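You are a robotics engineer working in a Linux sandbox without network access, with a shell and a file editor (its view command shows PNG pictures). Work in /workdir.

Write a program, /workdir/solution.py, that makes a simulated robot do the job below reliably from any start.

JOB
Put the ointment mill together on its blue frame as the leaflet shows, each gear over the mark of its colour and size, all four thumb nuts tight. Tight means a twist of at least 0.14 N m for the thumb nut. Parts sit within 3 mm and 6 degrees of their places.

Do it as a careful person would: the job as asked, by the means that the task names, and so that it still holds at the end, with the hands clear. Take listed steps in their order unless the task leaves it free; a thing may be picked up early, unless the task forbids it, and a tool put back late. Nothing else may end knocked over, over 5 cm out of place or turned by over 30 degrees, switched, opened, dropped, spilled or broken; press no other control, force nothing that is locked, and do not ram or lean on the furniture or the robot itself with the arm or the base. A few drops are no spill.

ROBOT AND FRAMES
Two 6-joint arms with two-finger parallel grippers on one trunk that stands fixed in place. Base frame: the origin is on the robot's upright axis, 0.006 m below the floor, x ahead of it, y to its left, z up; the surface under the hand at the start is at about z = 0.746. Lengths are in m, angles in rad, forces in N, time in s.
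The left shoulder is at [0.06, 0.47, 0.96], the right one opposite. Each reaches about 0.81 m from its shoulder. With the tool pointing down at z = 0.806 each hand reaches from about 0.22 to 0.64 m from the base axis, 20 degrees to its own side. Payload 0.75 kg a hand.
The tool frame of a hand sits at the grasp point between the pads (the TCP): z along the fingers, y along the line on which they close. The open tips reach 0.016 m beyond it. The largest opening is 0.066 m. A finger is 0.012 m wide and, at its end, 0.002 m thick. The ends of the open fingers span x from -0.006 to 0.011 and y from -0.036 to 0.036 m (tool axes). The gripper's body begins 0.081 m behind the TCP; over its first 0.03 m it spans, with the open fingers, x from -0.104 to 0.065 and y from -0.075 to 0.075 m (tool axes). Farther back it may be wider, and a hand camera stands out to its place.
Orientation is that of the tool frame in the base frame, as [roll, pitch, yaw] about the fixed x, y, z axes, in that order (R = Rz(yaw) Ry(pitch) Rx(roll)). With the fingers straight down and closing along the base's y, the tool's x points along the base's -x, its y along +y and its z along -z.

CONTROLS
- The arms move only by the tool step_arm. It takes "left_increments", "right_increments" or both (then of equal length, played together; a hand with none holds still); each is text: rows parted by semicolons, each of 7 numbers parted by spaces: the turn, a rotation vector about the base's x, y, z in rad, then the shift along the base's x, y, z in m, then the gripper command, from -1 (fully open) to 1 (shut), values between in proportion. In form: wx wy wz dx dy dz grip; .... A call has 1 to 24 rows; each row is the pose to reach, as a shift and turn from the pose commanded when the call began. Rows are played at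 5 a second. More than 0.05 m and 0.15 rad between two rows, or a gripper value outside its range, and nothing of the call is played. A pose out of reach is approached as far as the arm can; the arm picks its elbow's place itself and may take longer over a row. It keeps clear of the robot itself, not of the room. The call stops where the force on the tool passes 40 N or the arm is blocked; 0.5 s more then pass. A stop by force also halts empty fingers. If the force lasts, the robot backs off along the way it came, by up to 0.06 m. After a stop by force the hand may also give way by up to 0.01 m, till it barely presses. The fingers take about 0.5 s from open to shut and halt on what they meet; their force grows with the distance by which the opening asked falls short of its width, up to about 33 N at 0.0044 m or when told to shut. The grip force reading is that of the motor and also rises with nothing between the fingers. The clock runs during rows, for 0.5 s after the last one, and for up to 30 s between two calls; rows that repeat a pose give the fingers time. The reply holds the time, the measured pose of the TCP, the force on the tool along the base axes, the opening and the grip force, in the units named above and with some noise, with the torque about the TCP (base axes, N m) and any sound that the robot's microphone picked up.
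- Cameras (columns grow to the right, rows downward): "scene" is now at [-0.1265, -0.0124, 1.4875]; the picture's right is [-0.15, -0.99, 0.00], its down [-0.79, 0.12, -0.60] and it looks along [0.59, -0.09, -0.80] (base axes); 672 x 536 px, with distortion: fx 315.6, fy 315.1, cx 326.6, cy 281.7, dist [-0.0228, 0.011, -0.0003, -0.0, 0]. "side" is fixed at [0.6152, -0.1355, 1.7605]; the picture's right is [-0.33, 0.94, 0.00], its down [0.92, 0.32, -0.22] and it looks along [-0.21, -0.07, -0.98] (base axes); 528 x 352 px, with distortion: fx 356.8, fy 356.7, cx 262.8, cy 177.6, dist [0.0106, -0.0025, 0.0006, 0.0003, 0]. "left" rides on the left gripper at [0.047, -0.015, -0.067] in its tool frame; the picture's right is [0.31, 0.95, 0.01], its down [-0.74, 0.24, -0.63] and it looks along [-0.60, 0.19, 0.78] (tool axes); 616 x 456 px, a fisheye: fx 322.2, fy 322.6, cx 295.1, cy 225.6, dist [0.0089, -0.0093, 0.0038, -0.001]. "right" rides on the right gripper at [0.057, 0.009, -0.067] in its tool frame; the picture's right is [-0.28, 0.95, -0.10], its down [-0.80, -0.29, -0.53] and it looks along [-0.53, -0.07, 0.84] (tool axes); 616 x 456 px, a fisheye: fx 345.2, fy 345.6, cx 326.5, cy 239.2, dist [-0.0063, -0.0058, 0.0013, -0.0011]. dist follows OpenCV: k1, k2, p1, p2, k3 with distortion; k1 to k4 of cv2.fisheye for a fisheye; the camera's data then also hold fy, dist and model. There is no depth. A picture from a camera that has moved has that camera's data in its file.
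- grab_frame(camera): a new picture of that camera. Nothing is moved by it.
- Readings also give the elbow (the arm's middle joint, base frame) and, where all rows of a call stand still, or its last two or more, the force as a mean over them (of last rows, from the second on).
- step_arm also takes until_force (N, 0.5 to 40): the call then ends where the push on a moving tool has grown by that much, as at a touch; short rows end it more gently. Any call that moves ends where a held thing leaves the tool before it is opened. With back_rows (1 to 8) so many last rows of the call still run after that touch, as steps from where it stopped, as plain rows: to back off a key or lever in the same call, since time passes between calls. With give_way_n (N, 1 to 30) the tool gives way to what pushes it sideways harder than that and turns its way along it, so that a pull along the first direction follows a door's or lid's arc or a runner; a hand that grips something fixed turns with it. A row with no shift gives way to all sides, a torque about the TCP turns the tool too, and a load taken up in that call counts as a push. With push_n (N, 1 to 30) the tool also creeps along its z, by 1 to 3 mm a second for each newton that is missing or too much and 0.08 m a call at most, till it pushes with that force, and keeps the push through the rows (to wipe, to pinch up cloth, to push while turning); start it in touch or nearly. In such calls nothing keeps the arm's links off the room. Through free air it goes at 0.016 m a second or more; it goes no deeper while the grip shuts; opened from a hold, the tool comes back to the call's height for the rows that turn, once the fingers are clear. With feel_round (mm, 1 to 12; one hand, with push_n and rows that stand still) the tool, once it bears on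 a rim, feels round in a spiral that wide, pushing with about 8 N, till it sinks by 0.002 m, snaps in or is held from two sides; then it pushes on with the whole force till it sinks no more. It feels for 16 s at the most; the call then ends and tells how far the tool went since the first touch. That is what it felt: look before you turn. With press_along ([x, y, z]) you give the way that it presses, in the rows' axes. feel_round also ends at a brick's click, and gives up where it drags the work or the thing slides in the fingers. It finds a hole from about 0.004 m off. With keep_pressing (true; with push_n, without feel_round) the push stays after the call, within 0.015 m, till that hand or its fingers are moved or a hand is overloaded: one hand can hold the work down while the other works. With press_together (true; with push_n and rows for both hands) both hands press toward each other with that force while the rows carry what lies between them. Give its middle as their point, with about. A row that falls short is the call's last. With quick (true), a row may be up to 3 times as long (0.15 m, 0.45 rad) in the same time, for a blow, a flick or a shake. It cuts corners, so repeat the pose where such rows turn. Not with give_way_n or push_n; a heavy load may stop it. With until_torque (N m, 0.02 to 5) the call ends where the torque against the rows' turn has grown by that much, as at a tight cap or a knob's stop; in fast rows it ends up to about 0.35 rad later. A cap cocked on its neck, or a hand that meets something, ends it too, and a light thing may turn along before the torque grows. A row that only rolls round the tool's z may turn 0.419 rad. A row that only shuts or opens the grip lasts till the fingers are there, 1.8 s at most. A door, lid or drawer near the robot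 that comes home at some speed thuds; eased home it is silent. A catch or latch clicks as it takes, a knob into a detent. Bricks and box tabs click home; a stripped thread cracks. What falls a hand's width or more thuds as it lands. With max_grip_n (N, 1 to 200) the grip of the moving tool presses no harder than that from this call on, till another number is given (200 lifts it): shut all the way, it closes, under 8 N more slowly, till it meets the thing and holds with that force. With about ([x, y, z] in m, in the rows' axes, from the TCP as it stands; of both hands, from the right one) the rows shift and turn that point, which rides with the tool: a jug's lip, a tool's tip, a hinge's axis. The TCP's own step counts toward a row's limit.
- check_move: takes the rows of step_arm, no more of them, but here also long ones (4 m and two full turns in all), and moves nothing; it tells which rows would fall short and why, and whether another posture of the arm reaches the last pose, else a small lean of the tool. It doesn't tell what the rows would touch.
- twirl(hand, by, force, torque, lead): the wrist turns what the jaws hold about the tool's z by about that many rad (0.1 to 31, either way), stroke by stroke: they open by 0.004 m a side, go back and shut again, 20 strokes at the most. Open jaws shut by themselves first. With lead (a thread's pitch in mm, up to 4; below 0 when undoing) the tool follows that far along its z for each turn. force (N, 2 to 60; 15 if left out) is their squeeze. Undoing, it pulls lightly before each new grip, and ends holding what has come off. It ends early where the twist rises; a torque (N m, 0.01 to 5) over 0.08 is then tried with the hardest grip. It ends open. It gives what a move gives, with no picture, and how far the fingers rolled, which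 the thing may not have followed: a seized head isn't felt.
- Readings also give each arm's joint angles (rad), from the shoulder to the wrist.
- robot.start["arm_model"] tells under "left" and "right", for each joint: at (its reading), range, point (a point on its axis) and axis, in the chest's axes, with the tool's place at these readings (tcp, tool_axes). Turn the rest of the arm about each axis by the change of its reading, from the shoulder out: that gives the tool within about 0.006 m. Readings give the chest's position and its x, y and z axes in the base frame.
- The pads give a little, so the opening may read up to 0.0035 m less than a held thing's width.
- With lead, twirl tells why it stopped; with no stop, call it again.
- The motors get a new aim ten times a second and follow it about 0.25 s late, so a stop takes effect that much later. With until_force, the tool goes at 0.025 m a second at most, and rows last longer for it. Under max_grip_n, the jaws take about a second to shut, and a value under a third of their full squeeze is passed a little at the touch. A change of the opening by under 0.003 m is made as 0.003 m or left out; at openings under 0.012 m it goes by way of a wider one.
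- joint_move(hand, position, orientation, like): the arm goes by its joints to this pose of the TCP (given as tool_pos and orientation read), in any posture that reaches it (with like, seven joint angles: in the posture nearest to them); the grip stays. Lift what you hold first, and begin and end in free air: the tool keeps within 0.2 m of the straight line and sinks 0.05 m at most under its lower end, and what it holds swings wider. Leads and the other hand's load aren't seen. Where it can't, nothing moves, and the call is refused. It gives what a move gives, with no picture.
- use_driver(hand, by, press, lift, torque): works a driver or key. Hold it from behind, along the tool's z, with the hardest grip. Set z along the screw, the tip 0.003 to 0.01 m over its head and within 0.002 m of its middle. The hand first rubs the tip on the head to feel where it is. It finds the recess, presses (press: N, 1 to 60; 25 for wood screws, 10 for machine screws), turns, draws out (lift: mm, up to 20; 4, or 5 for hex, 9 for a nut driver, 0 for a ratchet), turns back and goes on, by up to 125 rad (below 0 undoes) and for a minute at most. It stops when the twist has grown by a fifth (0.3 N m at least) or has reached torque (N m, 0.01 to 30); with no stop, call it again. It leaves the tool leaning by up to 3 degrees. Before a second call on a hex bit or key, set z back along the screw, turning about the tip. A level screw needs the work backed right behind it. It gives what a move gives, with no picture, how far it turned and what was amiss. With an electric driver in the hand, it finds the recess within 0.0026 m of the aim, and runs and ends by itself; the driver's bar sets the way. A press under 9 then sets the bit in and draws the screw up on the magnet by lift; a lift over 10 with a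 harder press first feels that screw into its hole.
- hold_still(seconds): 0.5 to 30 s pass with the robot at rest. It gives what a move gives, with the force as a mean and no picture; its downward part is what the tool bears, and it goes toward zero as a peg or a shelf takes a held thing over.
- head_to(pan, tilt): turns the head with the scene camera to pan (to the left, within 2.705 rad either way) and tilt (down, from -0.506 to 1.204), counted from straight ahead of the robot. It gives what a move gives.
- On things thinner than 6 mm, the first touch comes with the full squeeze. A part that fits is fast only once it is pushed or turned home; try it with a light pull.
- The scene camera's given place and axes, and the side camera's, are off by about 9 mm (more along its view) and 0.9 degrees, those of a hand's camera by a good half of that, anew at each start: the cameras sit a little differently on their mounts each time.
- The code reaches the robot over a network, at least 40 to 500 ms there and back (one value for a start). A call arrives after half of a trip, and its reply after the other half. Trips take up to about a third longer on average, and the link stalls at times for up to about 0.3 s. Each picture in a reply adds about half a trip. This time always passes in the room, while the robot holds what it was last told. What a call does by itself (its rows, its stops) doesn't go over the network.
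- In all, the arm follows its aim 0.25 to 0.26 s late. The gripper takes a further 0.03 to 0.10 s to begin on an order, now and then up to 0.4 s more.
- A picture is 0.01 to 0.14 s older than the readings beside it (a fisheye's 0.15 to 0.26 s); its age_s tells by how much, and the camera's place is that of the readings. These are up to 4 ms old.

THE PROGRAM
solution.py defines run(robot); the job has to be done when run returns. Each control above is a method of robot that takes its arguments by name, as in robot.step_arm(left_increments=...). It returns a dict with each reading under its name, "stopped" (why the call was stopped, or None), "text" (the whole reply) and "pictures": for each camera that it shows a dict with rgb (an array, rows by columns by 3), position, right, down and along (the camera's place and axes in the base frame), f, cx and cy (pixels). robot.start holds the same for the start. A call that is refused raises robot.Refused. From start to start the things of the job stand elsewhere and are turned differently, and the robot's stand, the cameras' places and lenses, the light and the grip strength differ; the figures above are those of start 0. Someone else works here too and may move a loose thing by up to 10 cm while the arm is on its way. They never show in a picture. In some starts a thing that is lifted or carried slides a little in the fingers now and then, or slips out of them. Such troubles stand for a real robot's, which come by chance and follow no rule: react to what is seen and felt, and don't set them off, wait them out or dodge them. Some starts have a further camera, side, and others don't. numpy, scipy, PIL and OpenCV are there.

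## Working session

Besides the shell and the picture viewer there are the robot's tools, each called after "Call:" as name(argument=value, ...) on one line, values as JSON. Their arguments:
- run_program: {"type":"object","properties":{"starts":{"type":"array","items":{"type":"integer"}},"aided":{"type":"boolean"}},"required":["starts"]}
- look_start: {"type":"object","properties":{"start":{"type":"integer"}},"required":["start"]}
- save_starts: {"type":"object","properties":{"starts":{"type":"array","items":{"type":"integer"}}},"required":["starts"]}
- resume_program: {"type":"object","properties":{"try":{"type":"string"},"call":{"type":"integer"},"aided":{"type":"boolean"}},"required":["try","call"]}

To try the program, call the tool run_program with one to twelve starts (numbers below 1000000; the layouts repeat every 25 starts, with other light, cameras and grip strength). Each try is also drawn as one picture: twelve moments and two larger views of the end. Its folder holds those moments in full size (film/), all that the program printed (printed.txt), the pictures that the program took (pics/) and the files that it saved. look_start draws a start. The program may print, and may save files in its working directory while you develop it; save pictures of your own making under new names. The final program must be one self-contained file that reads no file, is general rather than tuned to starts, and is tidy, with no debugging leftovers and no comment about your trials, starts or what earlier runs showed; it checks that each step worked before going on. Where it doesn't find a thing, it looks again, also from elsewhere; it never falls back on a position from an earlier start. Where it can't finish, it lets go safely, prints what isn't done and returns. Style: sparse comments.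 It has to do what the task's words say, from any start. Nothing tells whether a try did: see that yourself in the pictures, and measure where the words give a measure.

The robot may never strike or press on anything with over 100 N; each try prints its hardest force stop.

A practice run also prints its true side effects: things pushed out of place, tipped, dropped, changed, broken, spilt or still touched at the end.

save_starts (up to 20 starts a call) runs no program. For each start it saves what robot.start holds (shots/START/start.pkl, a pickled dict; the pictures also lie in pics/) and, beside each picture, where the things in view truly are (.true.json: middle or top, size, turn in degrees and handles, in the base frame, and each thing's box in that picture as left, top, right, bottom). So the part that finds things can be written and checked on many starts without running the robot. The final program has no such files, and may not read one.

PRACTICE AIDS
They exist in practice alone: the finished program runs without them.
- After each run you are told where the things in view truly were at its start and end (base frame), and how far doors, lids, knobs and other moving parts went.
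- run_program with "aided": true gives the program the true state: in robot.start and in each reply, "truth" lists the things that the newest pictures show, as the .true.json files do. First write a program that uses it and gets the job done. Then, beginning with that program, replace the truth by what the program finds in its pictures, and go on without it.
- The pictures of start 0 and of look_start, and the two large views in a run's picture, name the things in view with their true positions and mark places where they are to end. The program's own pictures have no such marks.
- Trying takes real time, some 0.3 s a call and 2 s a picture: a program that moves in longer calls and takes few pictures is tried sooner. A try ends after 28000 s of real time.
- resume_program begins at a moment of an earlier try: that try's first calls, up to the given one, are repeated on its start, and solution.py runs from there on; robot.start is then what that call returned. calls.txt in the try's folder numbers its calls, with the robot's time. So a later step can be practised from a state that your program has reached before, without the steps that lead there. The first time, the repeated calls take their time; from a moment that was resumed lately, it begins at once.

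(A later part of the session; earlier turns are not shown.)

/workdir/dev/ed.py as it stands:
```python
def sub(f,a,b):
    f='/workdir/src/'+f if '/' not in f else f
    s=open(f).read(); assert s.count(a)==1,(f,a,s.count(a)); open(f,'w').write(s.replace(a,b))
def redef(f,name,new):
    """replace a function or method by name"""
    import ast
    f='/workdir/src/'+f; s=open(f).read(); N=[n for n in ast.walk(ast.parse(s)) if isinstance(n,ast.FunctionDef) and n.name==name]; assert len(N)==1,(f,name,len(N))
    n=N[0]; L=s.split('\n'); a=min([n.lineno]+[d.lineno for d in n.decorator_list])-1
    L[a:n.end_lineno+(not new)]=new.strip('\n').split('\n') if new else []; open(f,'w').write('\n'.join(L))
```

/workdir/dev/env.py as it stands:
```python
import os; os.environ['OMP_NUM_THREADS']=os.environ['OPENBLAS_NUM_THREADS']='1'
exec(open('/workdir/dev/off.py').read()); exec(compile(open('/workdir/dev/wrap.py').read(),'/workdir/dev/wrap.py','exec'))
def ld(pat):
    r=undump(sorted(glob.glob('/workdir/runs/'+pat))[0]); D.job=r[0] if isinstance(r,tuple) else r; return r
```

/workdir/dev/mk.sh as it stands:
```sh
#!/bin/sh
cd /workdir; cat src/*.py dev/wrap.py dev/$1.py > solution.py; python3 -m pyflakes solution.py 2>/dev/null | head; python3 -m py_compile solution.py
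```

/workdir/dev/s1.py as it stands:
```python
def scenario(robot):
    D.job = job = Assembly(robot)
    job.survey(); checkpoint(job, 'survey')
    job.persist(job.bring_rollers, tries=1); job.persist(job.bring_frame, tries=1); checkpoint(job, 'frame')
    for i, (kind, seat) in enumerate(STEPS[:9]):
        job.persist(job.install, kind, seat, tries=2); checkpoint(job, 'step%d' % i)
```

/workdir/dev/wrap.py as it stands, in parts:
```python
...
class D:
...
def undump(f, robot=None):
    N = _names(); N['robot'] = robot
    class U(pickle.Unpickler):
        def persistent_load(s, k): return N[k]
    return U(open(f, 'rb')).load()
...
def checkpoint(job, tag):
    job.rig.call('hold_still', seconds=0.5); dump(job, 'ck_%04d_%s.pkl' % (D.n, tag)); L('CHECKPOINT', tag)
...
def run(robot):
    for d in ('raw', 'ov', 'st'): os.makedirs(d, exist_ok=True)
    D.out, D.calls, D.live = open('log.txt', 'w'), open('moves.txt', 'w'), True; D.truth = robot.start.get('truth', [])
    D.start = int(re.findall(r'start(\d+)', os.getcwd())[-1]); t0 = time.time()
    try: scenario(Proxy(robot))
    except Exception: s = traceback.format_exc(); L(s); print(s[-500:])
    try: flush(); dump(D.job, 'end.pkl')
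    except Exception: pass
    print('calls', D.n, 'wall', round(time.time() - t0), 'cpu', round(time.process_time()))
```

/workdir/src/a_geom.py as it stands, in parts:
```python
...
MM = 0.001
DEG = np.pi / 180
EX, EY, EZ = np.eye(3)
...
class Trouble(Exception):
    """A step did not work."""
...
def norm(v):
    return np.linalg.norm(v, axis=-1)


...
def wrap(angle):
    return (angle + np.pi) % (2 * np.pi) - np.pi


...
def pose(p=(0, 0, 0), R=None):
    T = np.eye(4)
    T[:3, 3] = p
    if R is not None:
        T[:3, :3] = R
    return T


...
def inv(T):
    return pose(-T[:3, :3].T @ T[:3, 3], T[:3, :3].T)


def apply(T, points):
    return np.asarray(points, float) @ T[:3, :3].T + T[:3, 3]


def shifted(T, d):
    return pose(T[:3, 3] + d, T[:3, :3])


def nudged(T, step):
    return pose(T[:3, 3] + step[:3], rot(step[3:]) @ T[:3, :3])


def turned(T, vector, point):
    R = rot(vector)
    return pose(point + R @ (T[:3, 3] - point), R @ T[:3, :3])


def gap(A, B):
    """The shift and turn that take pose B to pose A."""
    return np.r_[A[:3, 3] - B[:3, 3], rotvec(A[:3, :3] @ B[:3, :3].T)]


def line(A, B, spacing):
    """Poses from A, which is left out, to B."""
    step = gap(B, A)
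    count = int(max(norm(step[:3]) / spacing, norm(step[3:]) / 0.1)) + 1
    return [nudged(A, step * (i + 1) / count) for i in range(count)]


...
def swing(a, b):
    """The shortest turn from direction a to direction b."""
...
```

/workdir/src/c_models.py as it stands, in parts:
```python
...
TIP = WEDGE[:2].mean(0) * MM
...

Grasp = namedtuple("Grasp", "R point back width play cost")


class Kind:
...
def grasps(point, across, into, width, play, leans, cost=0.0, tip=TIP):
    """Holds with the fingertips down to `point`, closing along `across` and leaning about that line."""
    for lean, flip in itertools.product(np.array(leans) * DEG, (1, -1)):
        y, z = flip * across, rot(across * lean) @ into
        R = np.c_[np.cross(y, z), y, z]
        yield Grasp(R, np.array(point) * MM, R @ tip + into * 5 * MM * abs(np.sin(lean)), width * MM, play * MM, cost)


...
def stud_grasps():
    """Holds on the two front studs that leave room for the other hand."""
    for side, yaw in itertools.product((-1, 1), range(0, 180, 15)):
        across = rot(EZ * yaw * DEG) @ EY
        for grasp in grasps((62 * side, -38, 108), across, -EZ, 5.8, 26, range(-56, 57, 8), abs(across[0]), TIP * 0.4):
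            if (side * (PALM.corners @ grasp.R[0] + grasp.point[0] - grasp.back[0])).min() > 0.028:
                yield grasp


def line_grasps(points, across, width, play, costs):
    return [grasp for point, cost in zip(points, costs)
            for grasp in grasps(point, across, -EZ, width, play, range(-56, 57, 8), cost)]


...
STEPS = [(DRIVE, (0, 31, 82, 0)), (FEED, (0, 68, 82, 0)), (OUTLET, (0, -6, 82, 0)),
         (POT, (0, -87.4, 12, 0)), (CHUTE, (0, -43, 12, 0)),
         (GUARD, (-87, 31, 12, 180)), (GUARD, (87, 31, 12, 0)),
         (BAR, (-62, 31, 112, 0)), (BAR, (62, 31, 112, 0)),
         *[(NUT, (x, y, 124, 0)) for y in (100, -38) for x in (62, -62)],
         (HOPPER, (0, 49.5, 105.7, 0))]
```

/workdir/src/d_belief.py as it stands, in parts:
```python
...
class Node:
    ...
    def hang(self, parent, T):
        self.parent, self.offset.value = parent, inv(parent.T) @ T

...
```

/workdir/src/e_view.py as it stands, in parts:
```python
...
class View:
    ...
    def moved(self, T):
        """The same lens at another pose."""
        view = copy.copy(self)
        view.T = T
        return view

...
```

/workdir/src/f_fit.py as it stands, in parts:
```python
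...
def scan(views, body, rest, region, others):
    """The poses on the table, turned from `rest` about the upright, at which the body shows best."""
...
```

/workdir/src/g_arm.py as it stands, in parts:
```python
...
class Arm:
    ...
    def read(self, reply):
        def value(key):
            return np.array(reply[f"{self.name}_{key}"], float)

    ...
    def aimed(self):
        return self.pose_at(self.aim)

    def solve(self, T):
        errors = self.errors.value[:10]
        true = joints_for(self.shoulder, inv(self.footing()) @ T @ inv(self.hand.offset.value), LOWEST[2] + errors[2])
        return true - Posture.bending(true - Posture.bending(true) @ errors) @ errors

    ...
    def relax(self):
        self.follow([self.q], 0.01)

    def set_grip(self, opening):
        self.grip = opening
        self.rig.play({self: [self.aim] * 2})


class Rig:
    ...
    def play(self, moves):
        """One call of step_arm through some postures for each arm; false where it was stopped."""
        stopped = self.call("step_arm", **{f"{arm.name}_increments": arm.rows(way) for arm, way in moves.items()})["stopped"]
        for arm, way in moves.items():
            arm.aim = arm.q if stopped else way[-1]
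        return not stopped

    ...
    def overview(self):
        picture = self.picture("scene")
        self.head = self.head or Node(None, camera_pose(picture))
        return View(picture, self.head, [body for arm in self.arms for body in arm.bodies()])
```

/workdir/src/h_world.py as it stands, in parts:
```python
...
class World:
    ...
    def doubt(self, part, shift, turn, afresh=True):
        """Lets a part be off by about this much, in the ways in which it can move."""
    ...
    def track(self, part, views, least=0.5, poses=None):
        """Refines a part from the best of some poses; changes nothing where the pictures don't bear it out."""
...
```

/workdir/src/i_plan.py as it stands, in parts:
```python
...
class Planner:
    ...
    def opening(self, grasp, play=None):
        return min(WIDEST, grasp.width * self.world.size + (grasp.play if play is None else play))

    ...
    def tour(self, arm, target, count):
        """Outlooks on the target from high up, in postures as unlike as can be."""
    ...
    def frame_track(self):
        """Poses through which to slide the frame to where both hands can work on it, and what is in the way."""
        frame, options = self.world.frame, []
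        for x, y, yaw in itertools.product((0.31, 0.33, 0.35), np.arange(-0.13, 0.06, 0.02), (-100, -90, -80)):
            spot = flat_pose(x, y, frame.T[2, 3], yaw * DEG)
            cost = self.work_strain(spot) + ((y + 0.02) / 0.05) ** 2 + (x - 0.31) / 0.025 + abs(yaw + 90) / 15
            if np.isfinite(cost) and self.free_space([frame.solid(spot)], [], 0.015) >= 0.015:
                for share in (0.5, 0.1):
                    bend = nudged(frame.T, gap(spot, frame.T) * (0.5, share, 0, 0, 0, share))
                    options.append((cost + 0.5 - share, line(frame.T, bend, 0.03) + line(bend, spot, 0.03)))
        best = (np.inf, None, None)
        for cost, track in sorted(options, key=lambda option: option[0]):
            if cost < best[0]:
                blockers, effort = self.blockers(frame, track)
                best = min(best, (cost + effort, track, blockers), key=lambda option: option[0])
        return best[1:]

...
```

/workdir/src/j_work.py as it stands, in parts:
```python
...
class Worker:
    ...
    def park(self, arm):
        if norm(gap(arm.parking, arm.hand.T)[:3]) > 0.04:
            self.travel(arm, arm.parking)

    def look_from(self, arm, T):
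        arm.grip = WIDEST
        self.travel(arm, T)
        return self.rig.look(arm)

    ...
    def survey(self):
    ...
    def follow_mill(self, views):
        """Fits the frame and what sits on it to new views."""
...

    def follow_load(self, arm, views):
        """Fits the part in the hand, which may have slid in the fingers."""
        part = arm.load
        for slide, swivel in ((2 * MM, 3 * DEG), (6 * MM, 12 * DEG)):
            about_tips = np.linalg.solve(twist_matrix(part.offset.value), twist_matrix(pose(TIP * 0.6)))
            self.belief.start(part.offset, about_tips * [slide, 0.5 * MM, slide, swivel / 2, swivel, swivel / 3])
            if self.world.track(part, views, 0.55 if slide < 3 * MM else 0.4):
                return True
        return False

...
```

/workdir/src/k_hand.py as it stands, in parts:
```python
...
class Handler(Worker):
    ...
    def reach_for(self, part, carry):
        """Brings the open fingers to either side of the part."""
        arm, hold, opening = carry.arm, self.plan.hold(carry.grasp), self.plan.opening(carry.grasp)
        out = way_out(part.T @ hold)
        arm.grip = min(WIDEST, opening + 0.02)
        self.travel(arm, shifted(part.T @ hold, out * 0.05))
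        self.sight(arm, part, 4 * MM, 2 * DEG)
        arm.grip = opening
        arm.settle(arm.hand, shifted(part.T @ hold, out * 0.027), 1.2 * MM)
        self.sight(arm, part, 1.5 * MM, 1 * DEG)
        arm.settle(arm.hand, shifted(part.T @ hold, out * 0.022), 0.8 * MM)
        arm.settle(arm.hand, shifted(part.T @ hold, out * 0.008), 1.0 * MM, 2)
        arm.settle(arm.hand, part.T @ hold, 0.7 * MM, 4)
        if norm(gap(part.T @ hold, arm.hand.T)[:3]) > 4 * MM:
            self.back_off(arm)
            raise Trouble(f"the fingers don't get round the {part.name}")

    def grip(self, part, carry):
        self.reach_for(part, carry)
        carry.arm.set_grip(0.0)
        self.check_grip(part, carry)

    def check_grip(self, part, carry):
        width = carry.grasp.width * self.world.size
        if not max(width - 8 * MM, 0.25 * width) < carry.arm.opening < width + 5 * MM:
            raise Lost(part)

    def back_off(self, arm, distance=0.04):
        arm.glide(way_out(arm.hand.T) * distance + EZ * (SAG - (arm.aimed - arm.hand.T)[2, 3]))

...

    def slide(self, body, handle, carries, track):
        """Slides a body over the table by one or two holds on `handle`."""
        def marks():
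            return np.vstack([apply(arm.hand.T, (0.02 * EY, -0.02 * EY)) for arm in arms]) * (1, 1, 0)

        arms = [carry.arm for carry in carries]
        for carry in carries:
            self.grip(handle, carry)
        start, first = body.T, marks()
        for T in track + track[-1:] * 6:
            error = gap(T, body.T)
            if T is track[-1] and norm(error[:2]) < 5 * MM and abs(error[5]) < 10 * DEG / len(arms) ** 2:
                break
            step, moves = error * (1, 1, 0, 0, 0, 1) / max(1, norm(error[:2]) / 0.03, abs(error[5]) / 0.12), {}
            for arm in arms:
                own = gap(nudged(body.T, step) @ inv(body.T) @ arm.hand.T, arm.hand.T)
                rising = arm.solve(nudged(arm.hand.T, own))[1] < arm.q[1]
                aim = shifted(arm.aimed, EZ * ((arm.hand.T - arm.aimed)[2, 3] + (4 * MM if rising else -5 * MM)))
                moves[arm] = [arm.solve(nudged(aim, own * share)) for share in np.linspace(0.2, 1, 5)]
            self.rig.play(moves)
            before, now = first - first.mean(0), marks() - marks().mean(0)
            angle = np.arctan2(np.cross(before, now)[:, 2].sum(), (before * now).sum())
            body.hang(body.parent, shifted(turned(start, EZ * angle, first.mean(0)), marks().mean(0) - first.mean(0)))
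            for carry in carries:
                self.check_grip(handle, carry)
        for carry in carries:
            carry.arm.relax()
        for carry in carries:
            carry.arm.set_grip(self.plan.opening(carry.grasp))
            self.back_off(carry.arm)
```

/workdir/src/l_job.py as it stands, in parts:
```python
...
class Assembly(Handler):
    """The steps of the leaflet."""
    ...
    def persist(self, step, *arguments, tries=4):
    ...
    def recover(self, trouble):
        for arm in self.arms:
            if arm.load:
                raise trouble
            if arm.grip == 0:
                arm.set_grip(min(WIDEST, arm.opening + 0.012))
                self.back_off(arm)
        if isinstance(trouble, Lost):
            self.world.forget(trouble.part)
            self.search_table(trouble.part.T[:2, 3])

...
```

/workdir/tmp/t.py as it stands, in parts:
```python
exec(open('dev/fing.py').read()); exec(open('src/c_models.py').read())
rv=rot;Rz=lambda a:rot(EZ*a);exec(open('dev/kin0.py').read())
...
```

View /workdir/tmp/m.png

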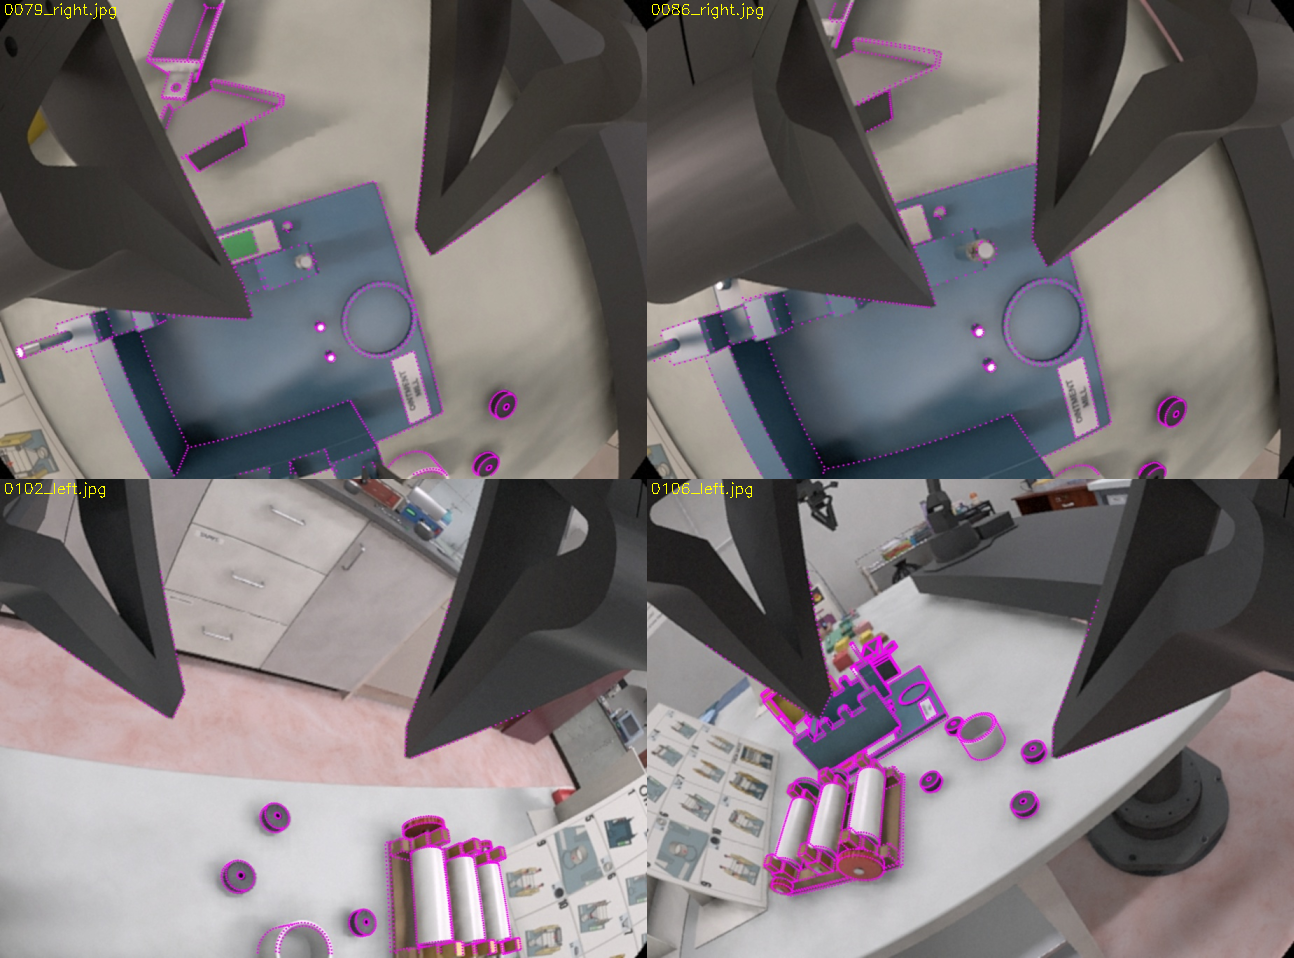

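```bash
cd /workdir && cat > tmp/e.py <<'EOF'
exec(open('/workdir/dev/ed.py').read())
sub('c_models.py','''        for grasp in grasps((62 * side, -38, 108), across, -EZ, 5.8, 26, range(-56, 57, 8), abs(across[0]), TIP * 0.4):''',
'''        for grasp in grasps((62 * side, -38, 119), across, -EZ, 5.8, 26, LEANS, abs(across[0]), TIP - 0.027 * EZ):''')
sub('c_models.py','''width, play, range(-56, 57, 8), cost)]''','''width, play, LEANS, cost)]''')
sub('c_models.py','''width play cost")
''','''width play cost")
LEANS = range(-56, 57, 8)
''')
redef('k_hand.py','slide','''
    def slide(self, body, handle, carries, track):
        """Slides a body over the table by one hold on `handle`, or by two, which can also turn it."""
        arms = [carry.arm for carry in carries]
        for carry in carries:
            self.grip(handle, carry)
        start, first = body.T, np.array([arm.hand.T[:3, 3] for arm in arms])
        for T in track + track[-1:] * 5:
            error, moves = gap(T, body.T), {}
            if T is track[-1] and norm(error[:2]) < 7 * MM and abs(error[5]) < 3 * DEG:
                break
            step = error / max(1, norm(error[:2]) / 0.025, abs(error[5]) / 0.1)
            for arm, point in zip(arms, apply(nudged(body.T, step) @ inv(start), first)):
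                shift = point - arm.hand.T[:3, 3]
                rising = arm.solve(shifted(arm.hand.T, shift * (1, 1, 0)))[1] < arm.q[1]
                aim = shifted(arm.aimed, EZ * (point[2] - arm.aimed[2, 3] + (5 * MM if rising else -4 * MM)))
                own = np.r_[shift[:2], 0, step[3:]]
                moves[arm] = [arm.solve(nudged(aim, own * share)) for share in np.linspace(0.25, 1, 4)]
            self.rig.play(moves)
            now = np.array([arm.hand.T[:3, 3] for arm in arms])
            turn = swing(*[(points[-1] - points[0]) * (1, 1, 0) for points in (first, now)]) if arms[1:] else 0 * EZ
            body.hang(body.parent, shifted(turned(start, turn, first.mean(0)), (now - first).mean(0) * (1, 1, 0)))
            for carry in carries:
                self.check_grip(handle, carry)
        for carry in carries:
            carry.arm.relax()
        for carry in carries:
            carry.arm.set_grip(self.plan.opening(carry.grasp))
            self.back_off(carry.arm)
''')
sub('k_hand.py','out * 0.027), 1.2 * MM)','out * 0.027), 2 * MM)')
sub('k_hand.py','out * 0.022), 0.8 * MM)','out * 0.02), 1.2 * MM)')
sub('k_hand.py','out * 0.008), 1.0 * MM, 2)','out * 0.008), 1.2 * MM, 2)')
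sub('k_hand.py','part.T @ hold, 0.7 * MM, 4)','part.T @ hold, 0.9 * MM, 4)')
sub('i_plan.py','line(frame.T, bend, 0.03) + line(bend, spot, 0.03)','line(frame.T, bend, 0.022) + line(bend, spot, 0.022)')
sub('j_work.py','''    def follow_load(self''','''    def regain_frame(self):
        """Finds the frame again after it has moved."""
        world, frame = self.world, self.world.frame
        for arm in self.arms:
            self.park(arm)
        view, (x, y) = self.rig.overview(), frame.T[:2, 3]
        peaks = scan([view], frame, pose(EZ * world.height), ((x - 0.14, x + 0.14), (y - 0.14, y + 0.14)), [])
        world.doubt(frame, 6 * MM, 3 * DEG)
        world.track(frame, [view], 0.3, [frame.T] + [T for _, T in peaks[:4]])
        views = [self.look_from(arm, T) for arm in self.arms if not arm.load
                 for T in self.plan.tour(arm, frame.T[:3, 3] + EZ * 0.04, 1)]
        if not self.follow_mill(views):
            raise Trouble("the frame is not to be seen")

    def follow_load(self''')
sub('l_job.py','''        if isinstance(trouble, Lost):
''','''        if isinstance(trouble, Lost) and trouble.part is self.world.frame:
            self.regain_frame()
        elif isinstance(trouble, Lost):
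''')
sub('/workdir/dev/s1.py','job.persist(job.bring_rollers, tries=1); job.persist(job.bring_frame, tries=1)','job.persist(job.bring_rollers, tries=3); job.persist(job.bring_frame, tries=3)')
sub('/workdir/dev/wrap.py',"print(s[-500:])","print(s[-90:])")
EOF
python3 tmp/e.py; dev/mk.sh s1; (timeout 550 python3 dev/fake.py "[2,3]" > tmp/a.txt 2>&1 &  timeout 550 python3 dev/fake.py "[9,0]" > tmp/b.txt 2>&1; wait); cat tmp/a.txt tmp/b.txt; grep "best_carry frame" tmp/fake{2,3,9,0}.txt; head -3 runs/011_start8/calls.txt; sed -n 56,60p runs/011_start8/calls.txt | cut -c1-150; ls runs/011_start8
```

```text
2 [6, 6] [310. -30. 733.]@-90 ['chute'] [310. -30. 733.]@-90 [-50.  30.] ['the drive roller is out of reach'] sim 535 cpu 32
3 [6, 6] [310. -50. 735.]@-90 ['pot'] [310. -50. 735.]@-90 [-65.  30.] [] sim 546 cpu 30
9 [6, 6] [ 310. -110.  740.]@-90 ['pot', 'thumb nut', 'thumb nut'] [ 310. -110.  740.]@-90 [0. 0.] [] sim 543 cpu 38
0 [6, 6] [ 310. -130.  746.]@-90 ['pot'] [ 310. -130.  746.]@-90 [0. 0.] [] sim 487 cpu 33
tmp/fake2.txt:  50    75  =best_carry frame <left c3.1 lean48 drop0>
tmp/fake2.txt:  50    75  =best_carry frame <right c0.9 lean32 drop0>
tmp/fake3.txt:  38    58  =best_carry frame <left c4.2 lean56 drop0>
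tmp/fake3.txt:  38    58  =best_carry frame <right c0.9 lean32 drop0>
tmp/fake9.txt:  41    77  =best_carry frame <left c3.7 lean56 drop0>
tmp/fake9.txt:  41    77  =best_carry frame <right c0.9 lean32 drop0>
tmp/fake0.txt:  14    25  =best_carry frame <left c2.2 lean48 drop0>
tmp/fake0.txt:  14    25  =best_carry frame <right c0.9 lean32 drop0>
1 2.8 s step_arm
2 5.7 s step_arm
3 6.9 s head_to
56 93.1 s grab_frame
57 94.8 s step_arm
58 126.1 s hold_still
59 130.4 s step_arm
60 131.5 s hold_still
calls.txt
ck_0058_survey.pkl
end.pkl
film
film.png
log.txt
moves.txt
ov
pics
printed.txt
raw
solution.py
st
```

```bash
cd /workdir && cat > dev/s1.py <<'EOF'
def scenario(robot):
    D.job = job = Assembly(robot)
    job.survey(); checkpoint(job, 'survey')
    job.persist(job.bring_rollers, tries=3); job.persist(job.bring_frame, tries=3); checkpoint(job, 'frame')
    for i, (kind, seat) in enumerate(STEPS[:9]):
        job.persist(job.install, kind, seat, tries=3); checkpoint(job, 'step%d' % i)
EOF
dev/mk.sh s1; cat > dev/lg.sh <<'EOF'
#!/bin/sh
# lg.sh RUN from to : log lines between call numbers
awk -v a=${2:-58} -v b=${3:-99999} '$1 ~ /^[0-9]+$/ && $1>=a && $1<=b' /workdir/runs/$1/log.txt | sed 's/  */ /g; s/\[ /[/g; s/ \]/]/g' | cut -c1-${4:-170}
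EOF
cat > dev/mv.sh <<'EOF'
#!/bin/sh
awk -v a=${2:-58} -v b=${3:-99999} '$1>=a && $1<=b && $2!="hold_still"' /workdir/runs/$1/moves.txt | sed 's/  */ /g; s/\[ /[/g; s/ \]/]/g; s/step_arm//'
EOF
chmod +x dev/*.sh
```

```text
(no output)
```

Call:
run_program(starts=[16,22,8,13], aided=true)

```text
start 16: the program ran to its end; ended at 397 s after 239 calls; force stops 2, the hardest at 48 N; side effects: om drive is still touched; picture: runs/012_start16/film.png
truly, at the start (base frame, m): mill frame middle [0.503, -0.112, 0.805], turned -101.0 degrees; drive roller middle [0.673, 0.057, 0.778], turned -115.0 degrees; feed roller middle [0.567, 0.113, 0.778], turned -115.0 degrees; outlet roller middle [0.616, 0.075, 0.78], turned -115.0 degrees; clamp bar middle [0.577, -0.255, 0.75], turned -98.0 degrees; gear guard middle [0.605, -0.38, 0.798], turned -84.0 degrees; clamp bar middle [0.554, -0.327, 0.75], turned -87.0 degrees; gear guard middle [0.619, -0.442, 0.798], turned 89.0 degrees; hopper middle [0.414, -0.378, 0.76], turned -111.0 degrees; outlet chute middle [0.421, -0.257, 0.775], turned -17.0 degrees; catch pot middle [0.407, 0.111, 0.755], turned -68.0 degrees; thumb nut middle [0.433, 0.226, 0.747], turned -164.0 degrees; thumb nut middle [0.49, 0.205, 0.747], turned 175.0 degrees; thumb nut middle [0.417, 0.05, 0.747], turned -171.0 degrees; thumb nut middle [0.484, 0.09, 0.747], turned -136.0 degrees
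truly, at the end (base frame, m): mill frame middle [0.312, -0.095, 0.805], turned -92.0 degrees; drive roller middle [0.543, 0.072, 0.862], turned -109.0 degrees; feed roller middle [0.479, 0.149, 0.778], turned -113.0 degrees; outlet roller middle [0.53, 0.111, 0.78], turned -113.0 degrees; clamp bar middle [0.577, -0.255, 0.75], turned -98.0 degrees; gear guard middle [0.605, -0.38, 0.798], turned -84.0 degrees; clamp bar middle [0.554, -0.327, 0.75], turned -87.0 degrees; gear guard middle [0.619, -0.442, 0.798], turned 89.0 degrees; hopper middle [0.414, -0.378, 0.76], turned -111.0 degrees; outlet chute middle [0.421, -0.257, 0.775], turned -17.0 degrees; catch pot middle [0.341, 0.121, 0.755], turned -68.0 degrees; thumb nut middle [0.433, 0.226, 0.747], turned -164.0 degrees; thumb nut middle [0.381, 0.24, 0.747], turned 179.0 degrees; thumb nut middle [0.417, 0.05, 0.747], turned -171.0 degrees; thumb nut middle [0.381, 0.181, 0.747], turned -136.0 degrees; roller cradle middle [0.532, 0.118, 0.754], turned -113.0 degrees
ame} arm was stopped on its way")
<run_path>.Trouble: the left arm was stopped on its way

calls 239 wall 521 cpu 90

start 22: the program ran to its end; ended at 241 s after 152 calls; force stops 0; side effects: om drive is still touched; picture: runs/012_start22/film.png
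truly, at the start (base frame, m): mill frame middle [0.471, -0.08, 0.809], turned -90.0 degrees; drive roller middle [0.65, 0.142, 0.784], turned -101.0 degrees; feed roller middle [0.537, 0.171, 0.784], turned -101.0 degrees; outlet roller middle [0.591, 0.146, 0.786], turned -101.0 degrees; clamp bar middle [0.59, -0.246, 0.757], turned -83.0 degrees; gear guard middle [0.556, -0.365, 0.803], turned -92.0 degrees; clamp bar middle [0.552, -0.309, 0.757], turned -91.0 degrees; gear guard middle [0.587, -0.415, 0.803], turned 79.0 degrees; hopper middle [0.387, -0.363, 0.766], turned -118.0 degrees; outlet chute middle [0.411, -0.24, 0.781], turned -17.0 degrees; catch pot middle [0.386, 0.079, 0.762], turned -90.0 degrees; thumb nut middle [0.349, 0.198, 0.754], turned 157.0 degrees; thumb nut middle [0.436, 0.218, 0.754], turned 169.0 degrees; thumb nut middle [0.44, 0.121, 0.754], turned -161.0 degrees; thumb nut middle [0.401, 0.184, 0.754], turned 158.0 degrees; roller cradle middle [0.593, 0.153, 0.76], turned -101.0 degrees
truly, at the end (base frame, m): mill frame middle [0.305, -0.073, 0.809], turned -89.0 degrees; drive roller middle [0.613, 0.173, 0.826], turned -107.0 degrees; feed roller middle [0.529, 0.203, 0.784], turned -107.0 degrees; outlet roller middle [0.58, 0.171, 0.786], turned -107.0 degrees; clamp bar middle [0.59, -0.246, 0.757], turned -83.0 degrees; gear guard middle [0.556, -0.365, 0.803], turned -92.0 degrees; clamp bar middle [0.552, -0.309, 0.757], turned -91.0 degrees; gear guard middle [0.587, -0.415, 0.803], turned 79.0 degrees; hopper middle [0.387, -0.363, 0.766], turned -118.0 degrees; outlet chute middle [0.411, -0.24, 0.781], turned -17.0 degrees; catch pot middle [0.386, 0.079, 0.762], turned -90.0 degrees; thumb nut middle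 [0.349, 0.198, 0.754], turned 157.0 degrees; thumb nut middle [0.436, 0.218, 0.754], turned 169.0 degrees; thumb nut middle [0.44, 0.121, 0.754], turned -161.0 degrees; thumb nut middle [0.401, 0.184, 0.754], turned 158.0 degrees; roller cradle middle [0.582, 0.179, 0.76], turned -107.0 degrees
ame} arm was stopped on its way")
<run_path>.Trouble: the left arm was stopped on its way

calls 152 wall 389 cpu 88

start 8: the program ran to its end; ended at 209 s after 120 calls; force stops 1, the hardest at 46 N; side effects: om drive is still touched; picture: runs/012_start8/film.png
truly, at the start (base frame, m): mill frame middle [0.483, -0.031, 0.811], turned -98.0 degrees; drive roller middle [0.649, 0.214, 0.784], turned -92.0 degrees; feed roller middle [0.525, 0.225, 0.783], turned -92.0 degrees; outlet roller middle [0.587, 0.208, 0.786], turned -92.0 degrees; clamp bar middle [0.602, -0.177, 0.754], turned -86.0 degrees; gear guard middle [0.608, -0.284, 0.804], turned -76.0 degrees; clamp bar middle [0.59, -0.224, 0.754], turned -85.0 degrees; gear guard middle [0.693, -0.355, 0.804], turned 82.0 degrees; hopper middle [0.428, -0.301, 0.765], turned -123.0 degrees; outlet chute middle [0.451, -0.199, 0.78], turned 4.0 degrees; catch pot middle [0.427, 0.135, 0.76], turned -55.0 degrees; thumb nut middle [0.355, 0.286, 0.752], turned -156.0 degrees; thumb nut middle [0.358, 0.174, 0.752], turned 169.0 degrees; thumb nut middle [0.321, 0.119, 0.752], turned 175.0 degrees; thumb nut middle [0.415, 0.239, 0.752], turned -151.0 degrees; epidermis block middle [0.403, -0.434, 0.752], turned -59.0 degrees
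truly, at the end (base frame, m): mill frame middle [0.314, -0.026, 0.811], turned -91.0 degrees; drive roller middle [0.587, 0.147, 0.887], turned -90.0 degrees; feed roller middle [0.522, 0.226, 0.783], turned -91.0 degrees; outlet roller middle [0.583, 0.21, 0.786], turned -91.0 degrees; clamp bar middle [0.602, -0.177, 0.754], turned -86.0 degrees; gear guard middle [0.608, -0.284, 0.804], turned -76.0 degrees; clamp bar middle [0.59, -0.224, 0.754], turned -85.0 degrees; gear guard middle [0.693, -0.355, 0.804], turned 82.0 degrees; hopper middle [0.428, -0.301, 0.765], turned -123.0 degrees; outlet chute middle [0.451, -0.199, 0.78], turned 4.0 degrees; catch pot middle [0.427, 0.135, 0.76], turned -55.0 degrees; thumb nut middle [0.355, 0.286, 0.752], turned -156.0 degrees; thumb nut middle [0.358, 0.174, 0.752], turned 169.0 degrees; thumb nut middle [0.321, 0.119, 0.752], turned 175.0 degrees; thumb nut middle [0.415, 0.239, 0.752], turned -151.0 degrees; roller cradle middle [0.583, 0.218, 0.758], turned -91.0 degrees
ame} arm was stopped on its way")
<run_path>.Trouble: the left arm was stopped on its way

calls 120 wall 355 cpu 88

start 13: the program ran to its end; ended at 390 s after 215 calls; force stops 1, the hardest at 40 N; side effects: om drive is still touched; picture: runs/012_start13/film.png
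truly, at the start (base frame, m): mill frame middle [0.512, -0.063, 0.806], turned -87.0 degrees; drive roller middle [0.652, 0.131, 0.781], turned -106.0 degrees; feed roller middle [0.541, 0.17, 0.78], turned -105.0 degrees; outlet roller middle [0.594, 0.14, 0.783], turned -106.0 degrees; clamp bar middle [0.602, -0.19, 0.753], turned -87.0 degrees; gear guard middle [0.672, -0.335, 0.8], turned -113.0 degrees; clamp bar middle [0.585, -0.264, 0.753], turned -90.0 degrees; gear guard middle [0.622, -0.39, 0.8], turned 73.0 degrees; hopper middle [0.396, -0.36, 0.763], turned -78.0 degrees; outlet chute middle [0.438, -0.24, 0.778], turned -21.0 degrees; catch pot middle [0.319, 0.083, 0.758], turned -122.0 degrees; thumb nut middle [0.293, 0.13, 0.751], turned 174.0 degrees; thumb nut middle [0.332, 0.199, 0.751], turned 168.0 degrees; thumb nut middle [0.371, 0.132, 0.751], turned -163.0 degrees; thumb nut middle [0.443, 0.097, 0.751], turned 176.0 degrees; epidermis block middle [0.462, -0.456, 0.752], turned -85.0 degrees
truly, at the end (base frame, m): mill frame middle [0.307, -0.069, 0.806], turned -88.0 degrees; drive roller middle [0.604, 0.164, 0.839], turned -108.0 degrees; feed roller middle [0.516, 0.195, 0.78], turned -107.0 degrees; outlet roller middle [0.567, 0.162, 0.783], turned -107.0 degrees; clamp bar middle [0.602, -0.19, 0.753], turned -87.0 degrees; gear guard middle [0.672, -0.335, 0.8], turned -113.0 degrees; clamp bar middle [0.585, -0.264, 0.753], turned -90.0 degrees; gear guard middle [0.622, -0.39, 0.8], turned 73.0 degrees; hopper middle [0.396, -0.36, 0.763], turned -78.0 degrees; outlet chute middle [0.438, -0.24, 0.778], turned -21.0 degrees; catch pot middle [0.319, 0.083, 0.758], turned -122.0 degrees; thumb nut middle [0.293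, 0.13, 0.751], turned 174.0 degrees; thumb nut middle [0.332, 0.199, 0.751], turned 168.0 degrees; thumb nut middle [0.371, 0.132, 0.751], turned -163.0 degrees; thumb nut middle [0.443, 0.097, 0.751], turned 176.0 degrees; roller cradle middle [0.569, 0.169, 0.757], turned -107.0 degrees
ame} arm was stopped on its way")
<run_path>.Trouble: the left arm was stopped on its way

calls 215 wall 527 cpu 113
```

```bash
cd /workdir && for r in 16 22 8 13; do echo == $r; grep "!!\|TROUBLE" runs/012_start$r/log.txt | cut -c1-330; done; dev/lg.sh 012_start8 102; dev/mv.sh 012_start8 114; dev/mv.sh 012_start22 147; dev/mv.sh 012_start16 234;  dev/mv.sh 012_start13 210
```

```text
== 16
 198   332   !! step_arm stopped in row 4 (left hand): the force on the tool passed its limit at 40 N (the readings are from after the stop); the commanded pose is now the measured one 
 239   397    !! step_arm stopped in row 10 (left hand): the force on the tool passed its limit at 48 N (the readings are from after the stop); the commanded pose is now the measured one 
 239   397    TROUBLE travel the left arm was stopped on its way
== 22
 152   241    !! step_arm stopped in row 5 (left hand): the arm was blocked; the commanded pose is now the measured one 
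 152   241    TROUBLE travel the left arm was stopped on its way
== 8
 120   209    !! step_arm stopped in row 11 (left hand): the force on the tool passed its limit at 46 N (the readings are from after the stop); the commanded pose is now the measured one 
 120   209    TROUBLE travel the left arm was stopped on its way
== 13
 215   390    !! step_arm stopped in row 6 (left hand): the force on the tool passed its limit at 40 N (the readings are from after the stop); the commanded pose is now the measured one 
 215   390    TROUBLE travel the left arm was stopped on its way
 103 188 =travel left [632.7 208.9 837.6]@18 [-4.5 2.4 5.3 0.3 2.6 -0.2]
 105 189 =track drive roller 0.80 ['0.83/201', 'p0.93'] moved [1. 0.3 -0.3 -1. -0.1 -0.7] vs truth [-1.3 -4.3 -1.3] yaw -92/-92 tilt 1/0
 108 192 =settle True 3 [-1.3 -0.2 -2.4 0.2 0.3 0.1] lead [5.7 -0.9 2.4]
 110 194 =track drive roller 0.75 ['0.77/194', 'p0.91'] moved [0.2 -0.2 -0.1 0. -0.1 -0.] vs truth [-1.2 -4.4 -1.4] yaw -92/-92 tilt 1/0
 111 195 =settle True 1 [-1.1 -0.3 -0.8 0. 0.4 -0.] lead [6.1 -0.6 4.3]
 112 196 =settle True 1 [0.1 -0.2 2.2 -0.3 0.3 0.] lead [6. -0.4 3.3]
 114 197 =settle True 2 [0.6 0.4 -1.1 -0.1 0.1 -0.] lead [6. -1.4 4.3]
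 115 198 =set_grip left 0.00 35.20
 118 201 =track drive roller 0.70 ['0.72/192', 'p0.89'] moved [0.2 -0.2 -0.7 2.3 -1.5 1.] vs truth [-1.4 -4.8 -0.6] yaw -91/-90 tilt 3/3
 118 201 fit_in drive roller <left c0.2 lean17 drop0> (0,31,82,0)
 119 206 =travel right [330. -450. 1060.]@0 [-1. 4. 13.3 0.7 1. 0.1]
 120 209 !! step_arm stopped in row 11 (left hand): the force on the tool passed its limit at 46 N (the readings are from after the stop); the commanded pose is now the m
 120 209 TROUBLE travel the left arm was stopped on its way
 120 209 recover the left arm was stopped on its way
 120 209 Traceback (most recent call last):
114  l [647.6 214.7 790.9] F[-16.5 7. 2.1] o44.8 d[0.1 -2.7 0.8 1. -0.6 -1.4 -362.5]
115  l [648.5 214.3 790.6] F[12.8 -4.7 6.6] o35.2 d[0. 0. 0. 0. 0. 0. 1000.]
116  l [641.1 218.8 800.5] F[14.8 -6.1 -13.1] o35.2 d[-0.8 0.4 -2.8 -0.3 -0.3 44. 1000.]
119  r [331.2 -439.7 1073.6] F[2.4 0. -5.] o31.7 d[-433. -493.6 1493.4 55.8 -357.7 166.1 37.5]
120  l [583.9 141. 894.] F[-17.2 10.4 -5.] o35.0 d[-33.4 89.1 -15.5 -313.9 -241.6 78.6 1000.]
149  r [323.4 -452.9 1071.6] F[2.7 0.2 -4.2] o31.0 d[-351.9 -411.7 1331. 54.4 -327.3 179. 49.6]
150  l [630.1 161. 823.4] F[-3.6 1.9 -6.6] o32.4 d[-24.7 14.9 295.2 -307.8 -234.9 48.9 1000.]
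151  l [630.3 161.6 825.8] F[-5.1 1.3 -5.2] o32.4 d[0. 0. 0. 0. 0. 0. 1000.]
152  l [611.2 172.1 832.9] F[4.1 -2.1 -3.7] o32.4 d[-36.9 -58.5 306.9 -298.5 -238.2 54.7 1000.]
234  l [590.1 95.4 785.3] F[-10.4 5.7 1.7] o33.8 d[0. 0. 0. 0. 0. 0. 1000.]
235  l [583.3 99.5 797.4] F[2.6 -1.4 -11.4] o33.8 d[0.1 0.1 0.2 -0.2 0. 44. 1000.]
238  r [336.3 -449.6 1076.8] F[0.8 -0.1 -5.] o31.9 d[-396.8 -431.6 1403.1 57.2 -305. 173.2 42.8]
239  l [539.2 70.9 869.1] F[-12.3 10.6 -2.6] o33.8 d[-9.4 15.7 358.7 -253.7 -190.2 47.5 1000.]
210  l [623. 152.9 787.4] F[-20.7 10.1 1.5] o42.8 d[-0.5 -1.3 -0.8 1.8 -0.8 -6. -299.7]
211  l [623.3 152.8 787.4] F[-18.1 9. 1.9] o32.8 d[0. 0. 0. 0. 0. 0. 1000.]
212  l [617.8 156.3 800.5] F[4.1 -2.5 -10.6] o32.8 d[0.2 -0.1 0.3 0. -0. 44. 1000.]
215  l [601.5 165.6 846.9] F[0.7 0.6 0.1] o32.8 d[17.6 22.3 338.4 -293.7 -217.3 48.6 1000.]
```

```bash
cd /workdir && cat > tmp/t.py <<'EOF'
exec(open('/workdir/dev/env.py').read())
np.set_printoptions(precision=2)
for r in (8,22,16,13):
    fs=sorted(glob.glob(f'/workdir/runs/012_start{r}/st/*track*'))
    for f in fs[-2:]:
        job,a,k=undump(f); A=job.arms[0]; print(r,f[-14:],A.q,A.aim-A.q,A.errors.value[:3])
    job=ld(f'012_start{r}/end.pkl'); A=job.arms[0]; print('  end',A.q)
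EOF
python3 tmp/t.py; dev/mv.sh 012_start16 192 208; dev/lg.sh 012_start13 58 | grep -v "settle\|=track\|=travel\|set_grip"
```

```text
8 0110_track.pkl [-0.38  1.17  0.65 -0.13  1.02  1.25] [-0.   -0.    0.    0.01 -0.03 -0.01] [-0.01  0.   -0.  ]
8 0118_track.pkl [-0.37  1.23  0.58 -0.13  1.07  1.25] [-0.01 -0.06 -0.    0.02 -0.03 -0.01] [-0.01  0.   -0.  ]
  end [-0.53  1.25  0.22 -0.09  1.53  1.04]
22 0132_track.pkl [-0.47  1.29  0.39 -0.09  1.18  1.49] [-0.   -0.03  0.06  0.01 -0.06  0.  ] [ 0.02 -0.   -0.01]
22 0148_track.pkl [-0.47  1.42  0.11 -0.1   1.36  1.5 ] [-0.   -0.11  0.18  0.01 -0.13 -0.  ] [ 0.02 -0.   -0.01]
  end [-0.47  1.42  0.07 -0.09  1.53  1.47]
16 0226_track.pkl [-0.52  1.27  0.5  -0.36  1.11  1.66] [ 0.   -0.02  0.03  0.01 -0.02 -0.02] [ 0.   -0.    0.01]
16 0237_track.pkl [-0.52  1.35  0.36 -0.35  1.22  1.63] [-0.   -0.07  0.03  0.01 -0.02 -0.02] [ 0.   -0.    0.01]
  end [-0.61  1.34  0.14 -0.28  1.54  1.35]
13 0203_track.pkl [-0.48  1.26  0.47 -0.14  1.16  1.5 ] [-0.   -0.02  0.03  0.01 -0.05 -0.  ] [-0. -0. -0.]
13 0214_track.pkl [-0.47  1.37  0.29 -0.14  1.28  1.49] [-0.   -0.07  0.06  0.01 -0.07 -0.01] [-0. -0. -0.]
  end [-0.47  1.39  0.08 -0.14  1.56  1.46]
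192  r [453.8 -159.3 865.8] F[-4.1 0.1 3.2] o32.0 d[-2.6 1.1 1.4 0.7 -1. -7. 42.8]
193  r [455.6 -158.7 857.3] F[1.6 0.1 4.3] o32.0 d[1. -3.3 -3.7 0.6 -0. -10.6 42.8]
194  r [454.4 -160. 853.8] F[2.1 0.8 3.2] o32.0 d[-1.8 -1.3 -4.7 -0.9 -0.5 -2.3 42.8]
195  r [455.2 -159.7 847.9] F[2.8 1. 4.5] o32.0 d[-0.6 -0.1 1.1 0.1 0.6 -6.6 42.8]
196  r [454.4 -159. 847.] F[1.5 0.3 5.] o3.4 d[0. 0. 0. 0. 0. 0. 1000.]
197  l [465.1 -50.6 846.9] F[22.7 -23. -3.] o2.5 r [443.8 -157.8 846.8] F[22.1 14.7 -9.8] o3.4 d[-0.4 0.1 19.5 -20.2 1.3 1.5 1000.] d[0.1 0.1 19.9 -18.2 1. 7.7 1000.]
198  l [451.5 -48.8 844.2] F[-18. 17.3 0.1] o2.5 r [430.6 -156.7 845.4] F[-10.2 -4.7 0.1] o3.4 d[-0.6 0.2 34.4 -26.8 1.9 0.1 1000.] d[0.7 0.3 35. -23.2 1. 0. 1000.]
199  l [436. -46. 843.] F[20.3 -21.5 -10.] o2.9 r [416.8 -154.1 845.2] F[18.7 13.5 -13.3] o3.2 d[-0.7 0.2 38.6 -27.2 1.2 8.5 1000.] d[0.3 0.2 39. -22.9 0.9 6.6 1000.]
200  l [409.1 -45.4 841.1] F[19.4 -19.8 -10.7] o3.1 r [392.5 -154.2 844.7] F[16.7 13.3 -14.7] o3.1 d[-0.7 0.3 36. -27.1 0.2 0. 1000.] d[0.7 0.3 36.5 -23.2 0.1 0. 1000.]
201  l [381. -43.8 839.9] F[19. -22.5 -13.3] o3.2 r [368.2 -152.7 844.9] F[16.1 14.3 -16.2] o2.5 d[-0.7 0.3 38.7 -27.2 0.8 0. 1000.] d[0.6 0.3 39.1 -22.9 1.2 0. 1000.]
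202  l [354.2 -42.7 839.7] F[17.3 -22.9 -14.9] o3.4 r [344.6 -152.1 845.6] F[12.3 14.9 -15.4] o2.3 d[-0.7 0.4 34.7 -27. 0.9 0. 1000.] d[0.6 0.2 35. -23.1 1.2 0. 1000.]
203  l [335. -40.9 841.] F[16. -20.8 -15.2] o3.8 r [326.7 -150.7 846.7] F[14.2 14.3 -15.8] o2.2 d[-0.5 0.3 26.3 -21.5 1.3 0. 1000.] d[0.4 0.1 26.5 -18.5 2. 0. 1000.]
204  l [315.4 -39.1 841.6] F[15.1 -21.4 -17.4] o3.8 r [307.9 -148.6 847.4] F[12.9 14.2 -16.4] o2.0 d[-0.6 0.4 34.1 -22.8 0.9 0. 1000.] d[0.4 0.1 34.3 -18.9 1.9 0. 1000.]
205  l [295.4 -37.6 842.7] F[15.9 -19.8 -17.9] o3.8 r [290. -146.6 848.1] F[9.9 15.9 -15.8] o2.0 d[-0.7 0.6 47.3 -23.8 0.4 0. 1000.] d[0.4 0.2 47.5 -18.3 1.1 0. 1000.]
206  l [274.8 -36.9 843.7] F[15.7 -19.7 -16.4] o3.8 r [271.3 -146.1 849.1] F[10.5 15.5 -9.4] o2.0 d[-0.7 0.7 48.9 -24.3 0.2 0. 1000.] d[0.3 0.2 49.1 -18.7 0.5 0. 1000.]
207  l [274.1 -37. 843.9] F[-1.3 -2.6 -8.2] o3.6 d[22.7 -14.7 42. 24.1 6. -9.1 1000.]
208  r [270.8 -146.1 849.4] F[-4.2 2.4 -2.9] o2.0 d[-2.2 2.4 -10.2 6.6 1.6 -3. 1000.]
 65 140 =find clamp bar
 75 160 =find clamp bar
 85 179 =find clamp bar
 95 200 =find clamp bar
 105 222 =find clamp bar
 115 242 =find clamp bar
 125 264 =find clamp bar vs truth [1.3 -3. 0.2] yaw -87/-87 tilt 0/0
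 126 272 CHECKPOINT survey
 126 272 bring_rollers
 126 272 =frame_track (.,())
 126 272 =best_carry drive roller None
 126 272 =best_carry feed roller <left c0.1 lean12 drop0>
 126 272 =best_carry outlet roller <left c0.2 lean14 drop0>
 126 272 shift_cradle ([587.7 158.8 743.4]@-105,[577.7 173.8 743.4]@-105)
 126 272 =best_carry drive roller None
 126 272 =best_carry feed roller <left c0.1 lean0 drop0>
 126 272 =best_carry outlet roller None
 126 272 slide cradle feed roller (<left c0.1 lean0 drop0>) ([587.7 158.8 743.4]@-105,[577.7 173.8 743.4]@-105)
 126 272 reach_for feed roller <left c0.1 lean0 drop0>
 149 299 bring_frame
 149 299 =frame_track (.,())
 149 299 =best_carry frame <left c0.8 lean32 drop0>
 149 299 =best_carry frame <right c0.9 lean32 drop0>
 149 299 slide frame frame (<left c0.8 lean32 drop0>,<right c0.9 lean32 drop0>) .
 149 299 reach_for frame <left c0.8 lean32 drop0>
 161 320 reach_for frame <right c0.9 lean32 drop0>
 193 358 =follow_mill True ['0.79/815'] [0.5 -0.9 0.3 0. -0. 0.4] [0.1 -1. 0.7 0. 0. 0.3] vs truth [1.8 -2.6 0.4] yaw -88/-88 tilt 0/0
 194 360 CHECKPOINT frame
 194 360 install drive roller (0,31,82,0)
 194 360 =best_carry drive roller <left c0.4 lean17 drop0>
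 194 360 pick drive roller <left c0.4 lean17 drop0>
 194 360 reach_for drive roller <left c0.4 lean17 drop0>
 214 388 fit_in drive roller <left c0.4 lean17 drop0> (0,31,82,0)
 215 390 !! step_arm stopped in row 6 (left hand): the force on the tool passed its limit at 40 N (the readings are from after the stop); the commanded pose is now the me
 215 390 TROUBLE travel the left arm was stopped on its way
 215 390 recover the left arm was stopped on its way
 215 390 Traceback (most recent call last):
```

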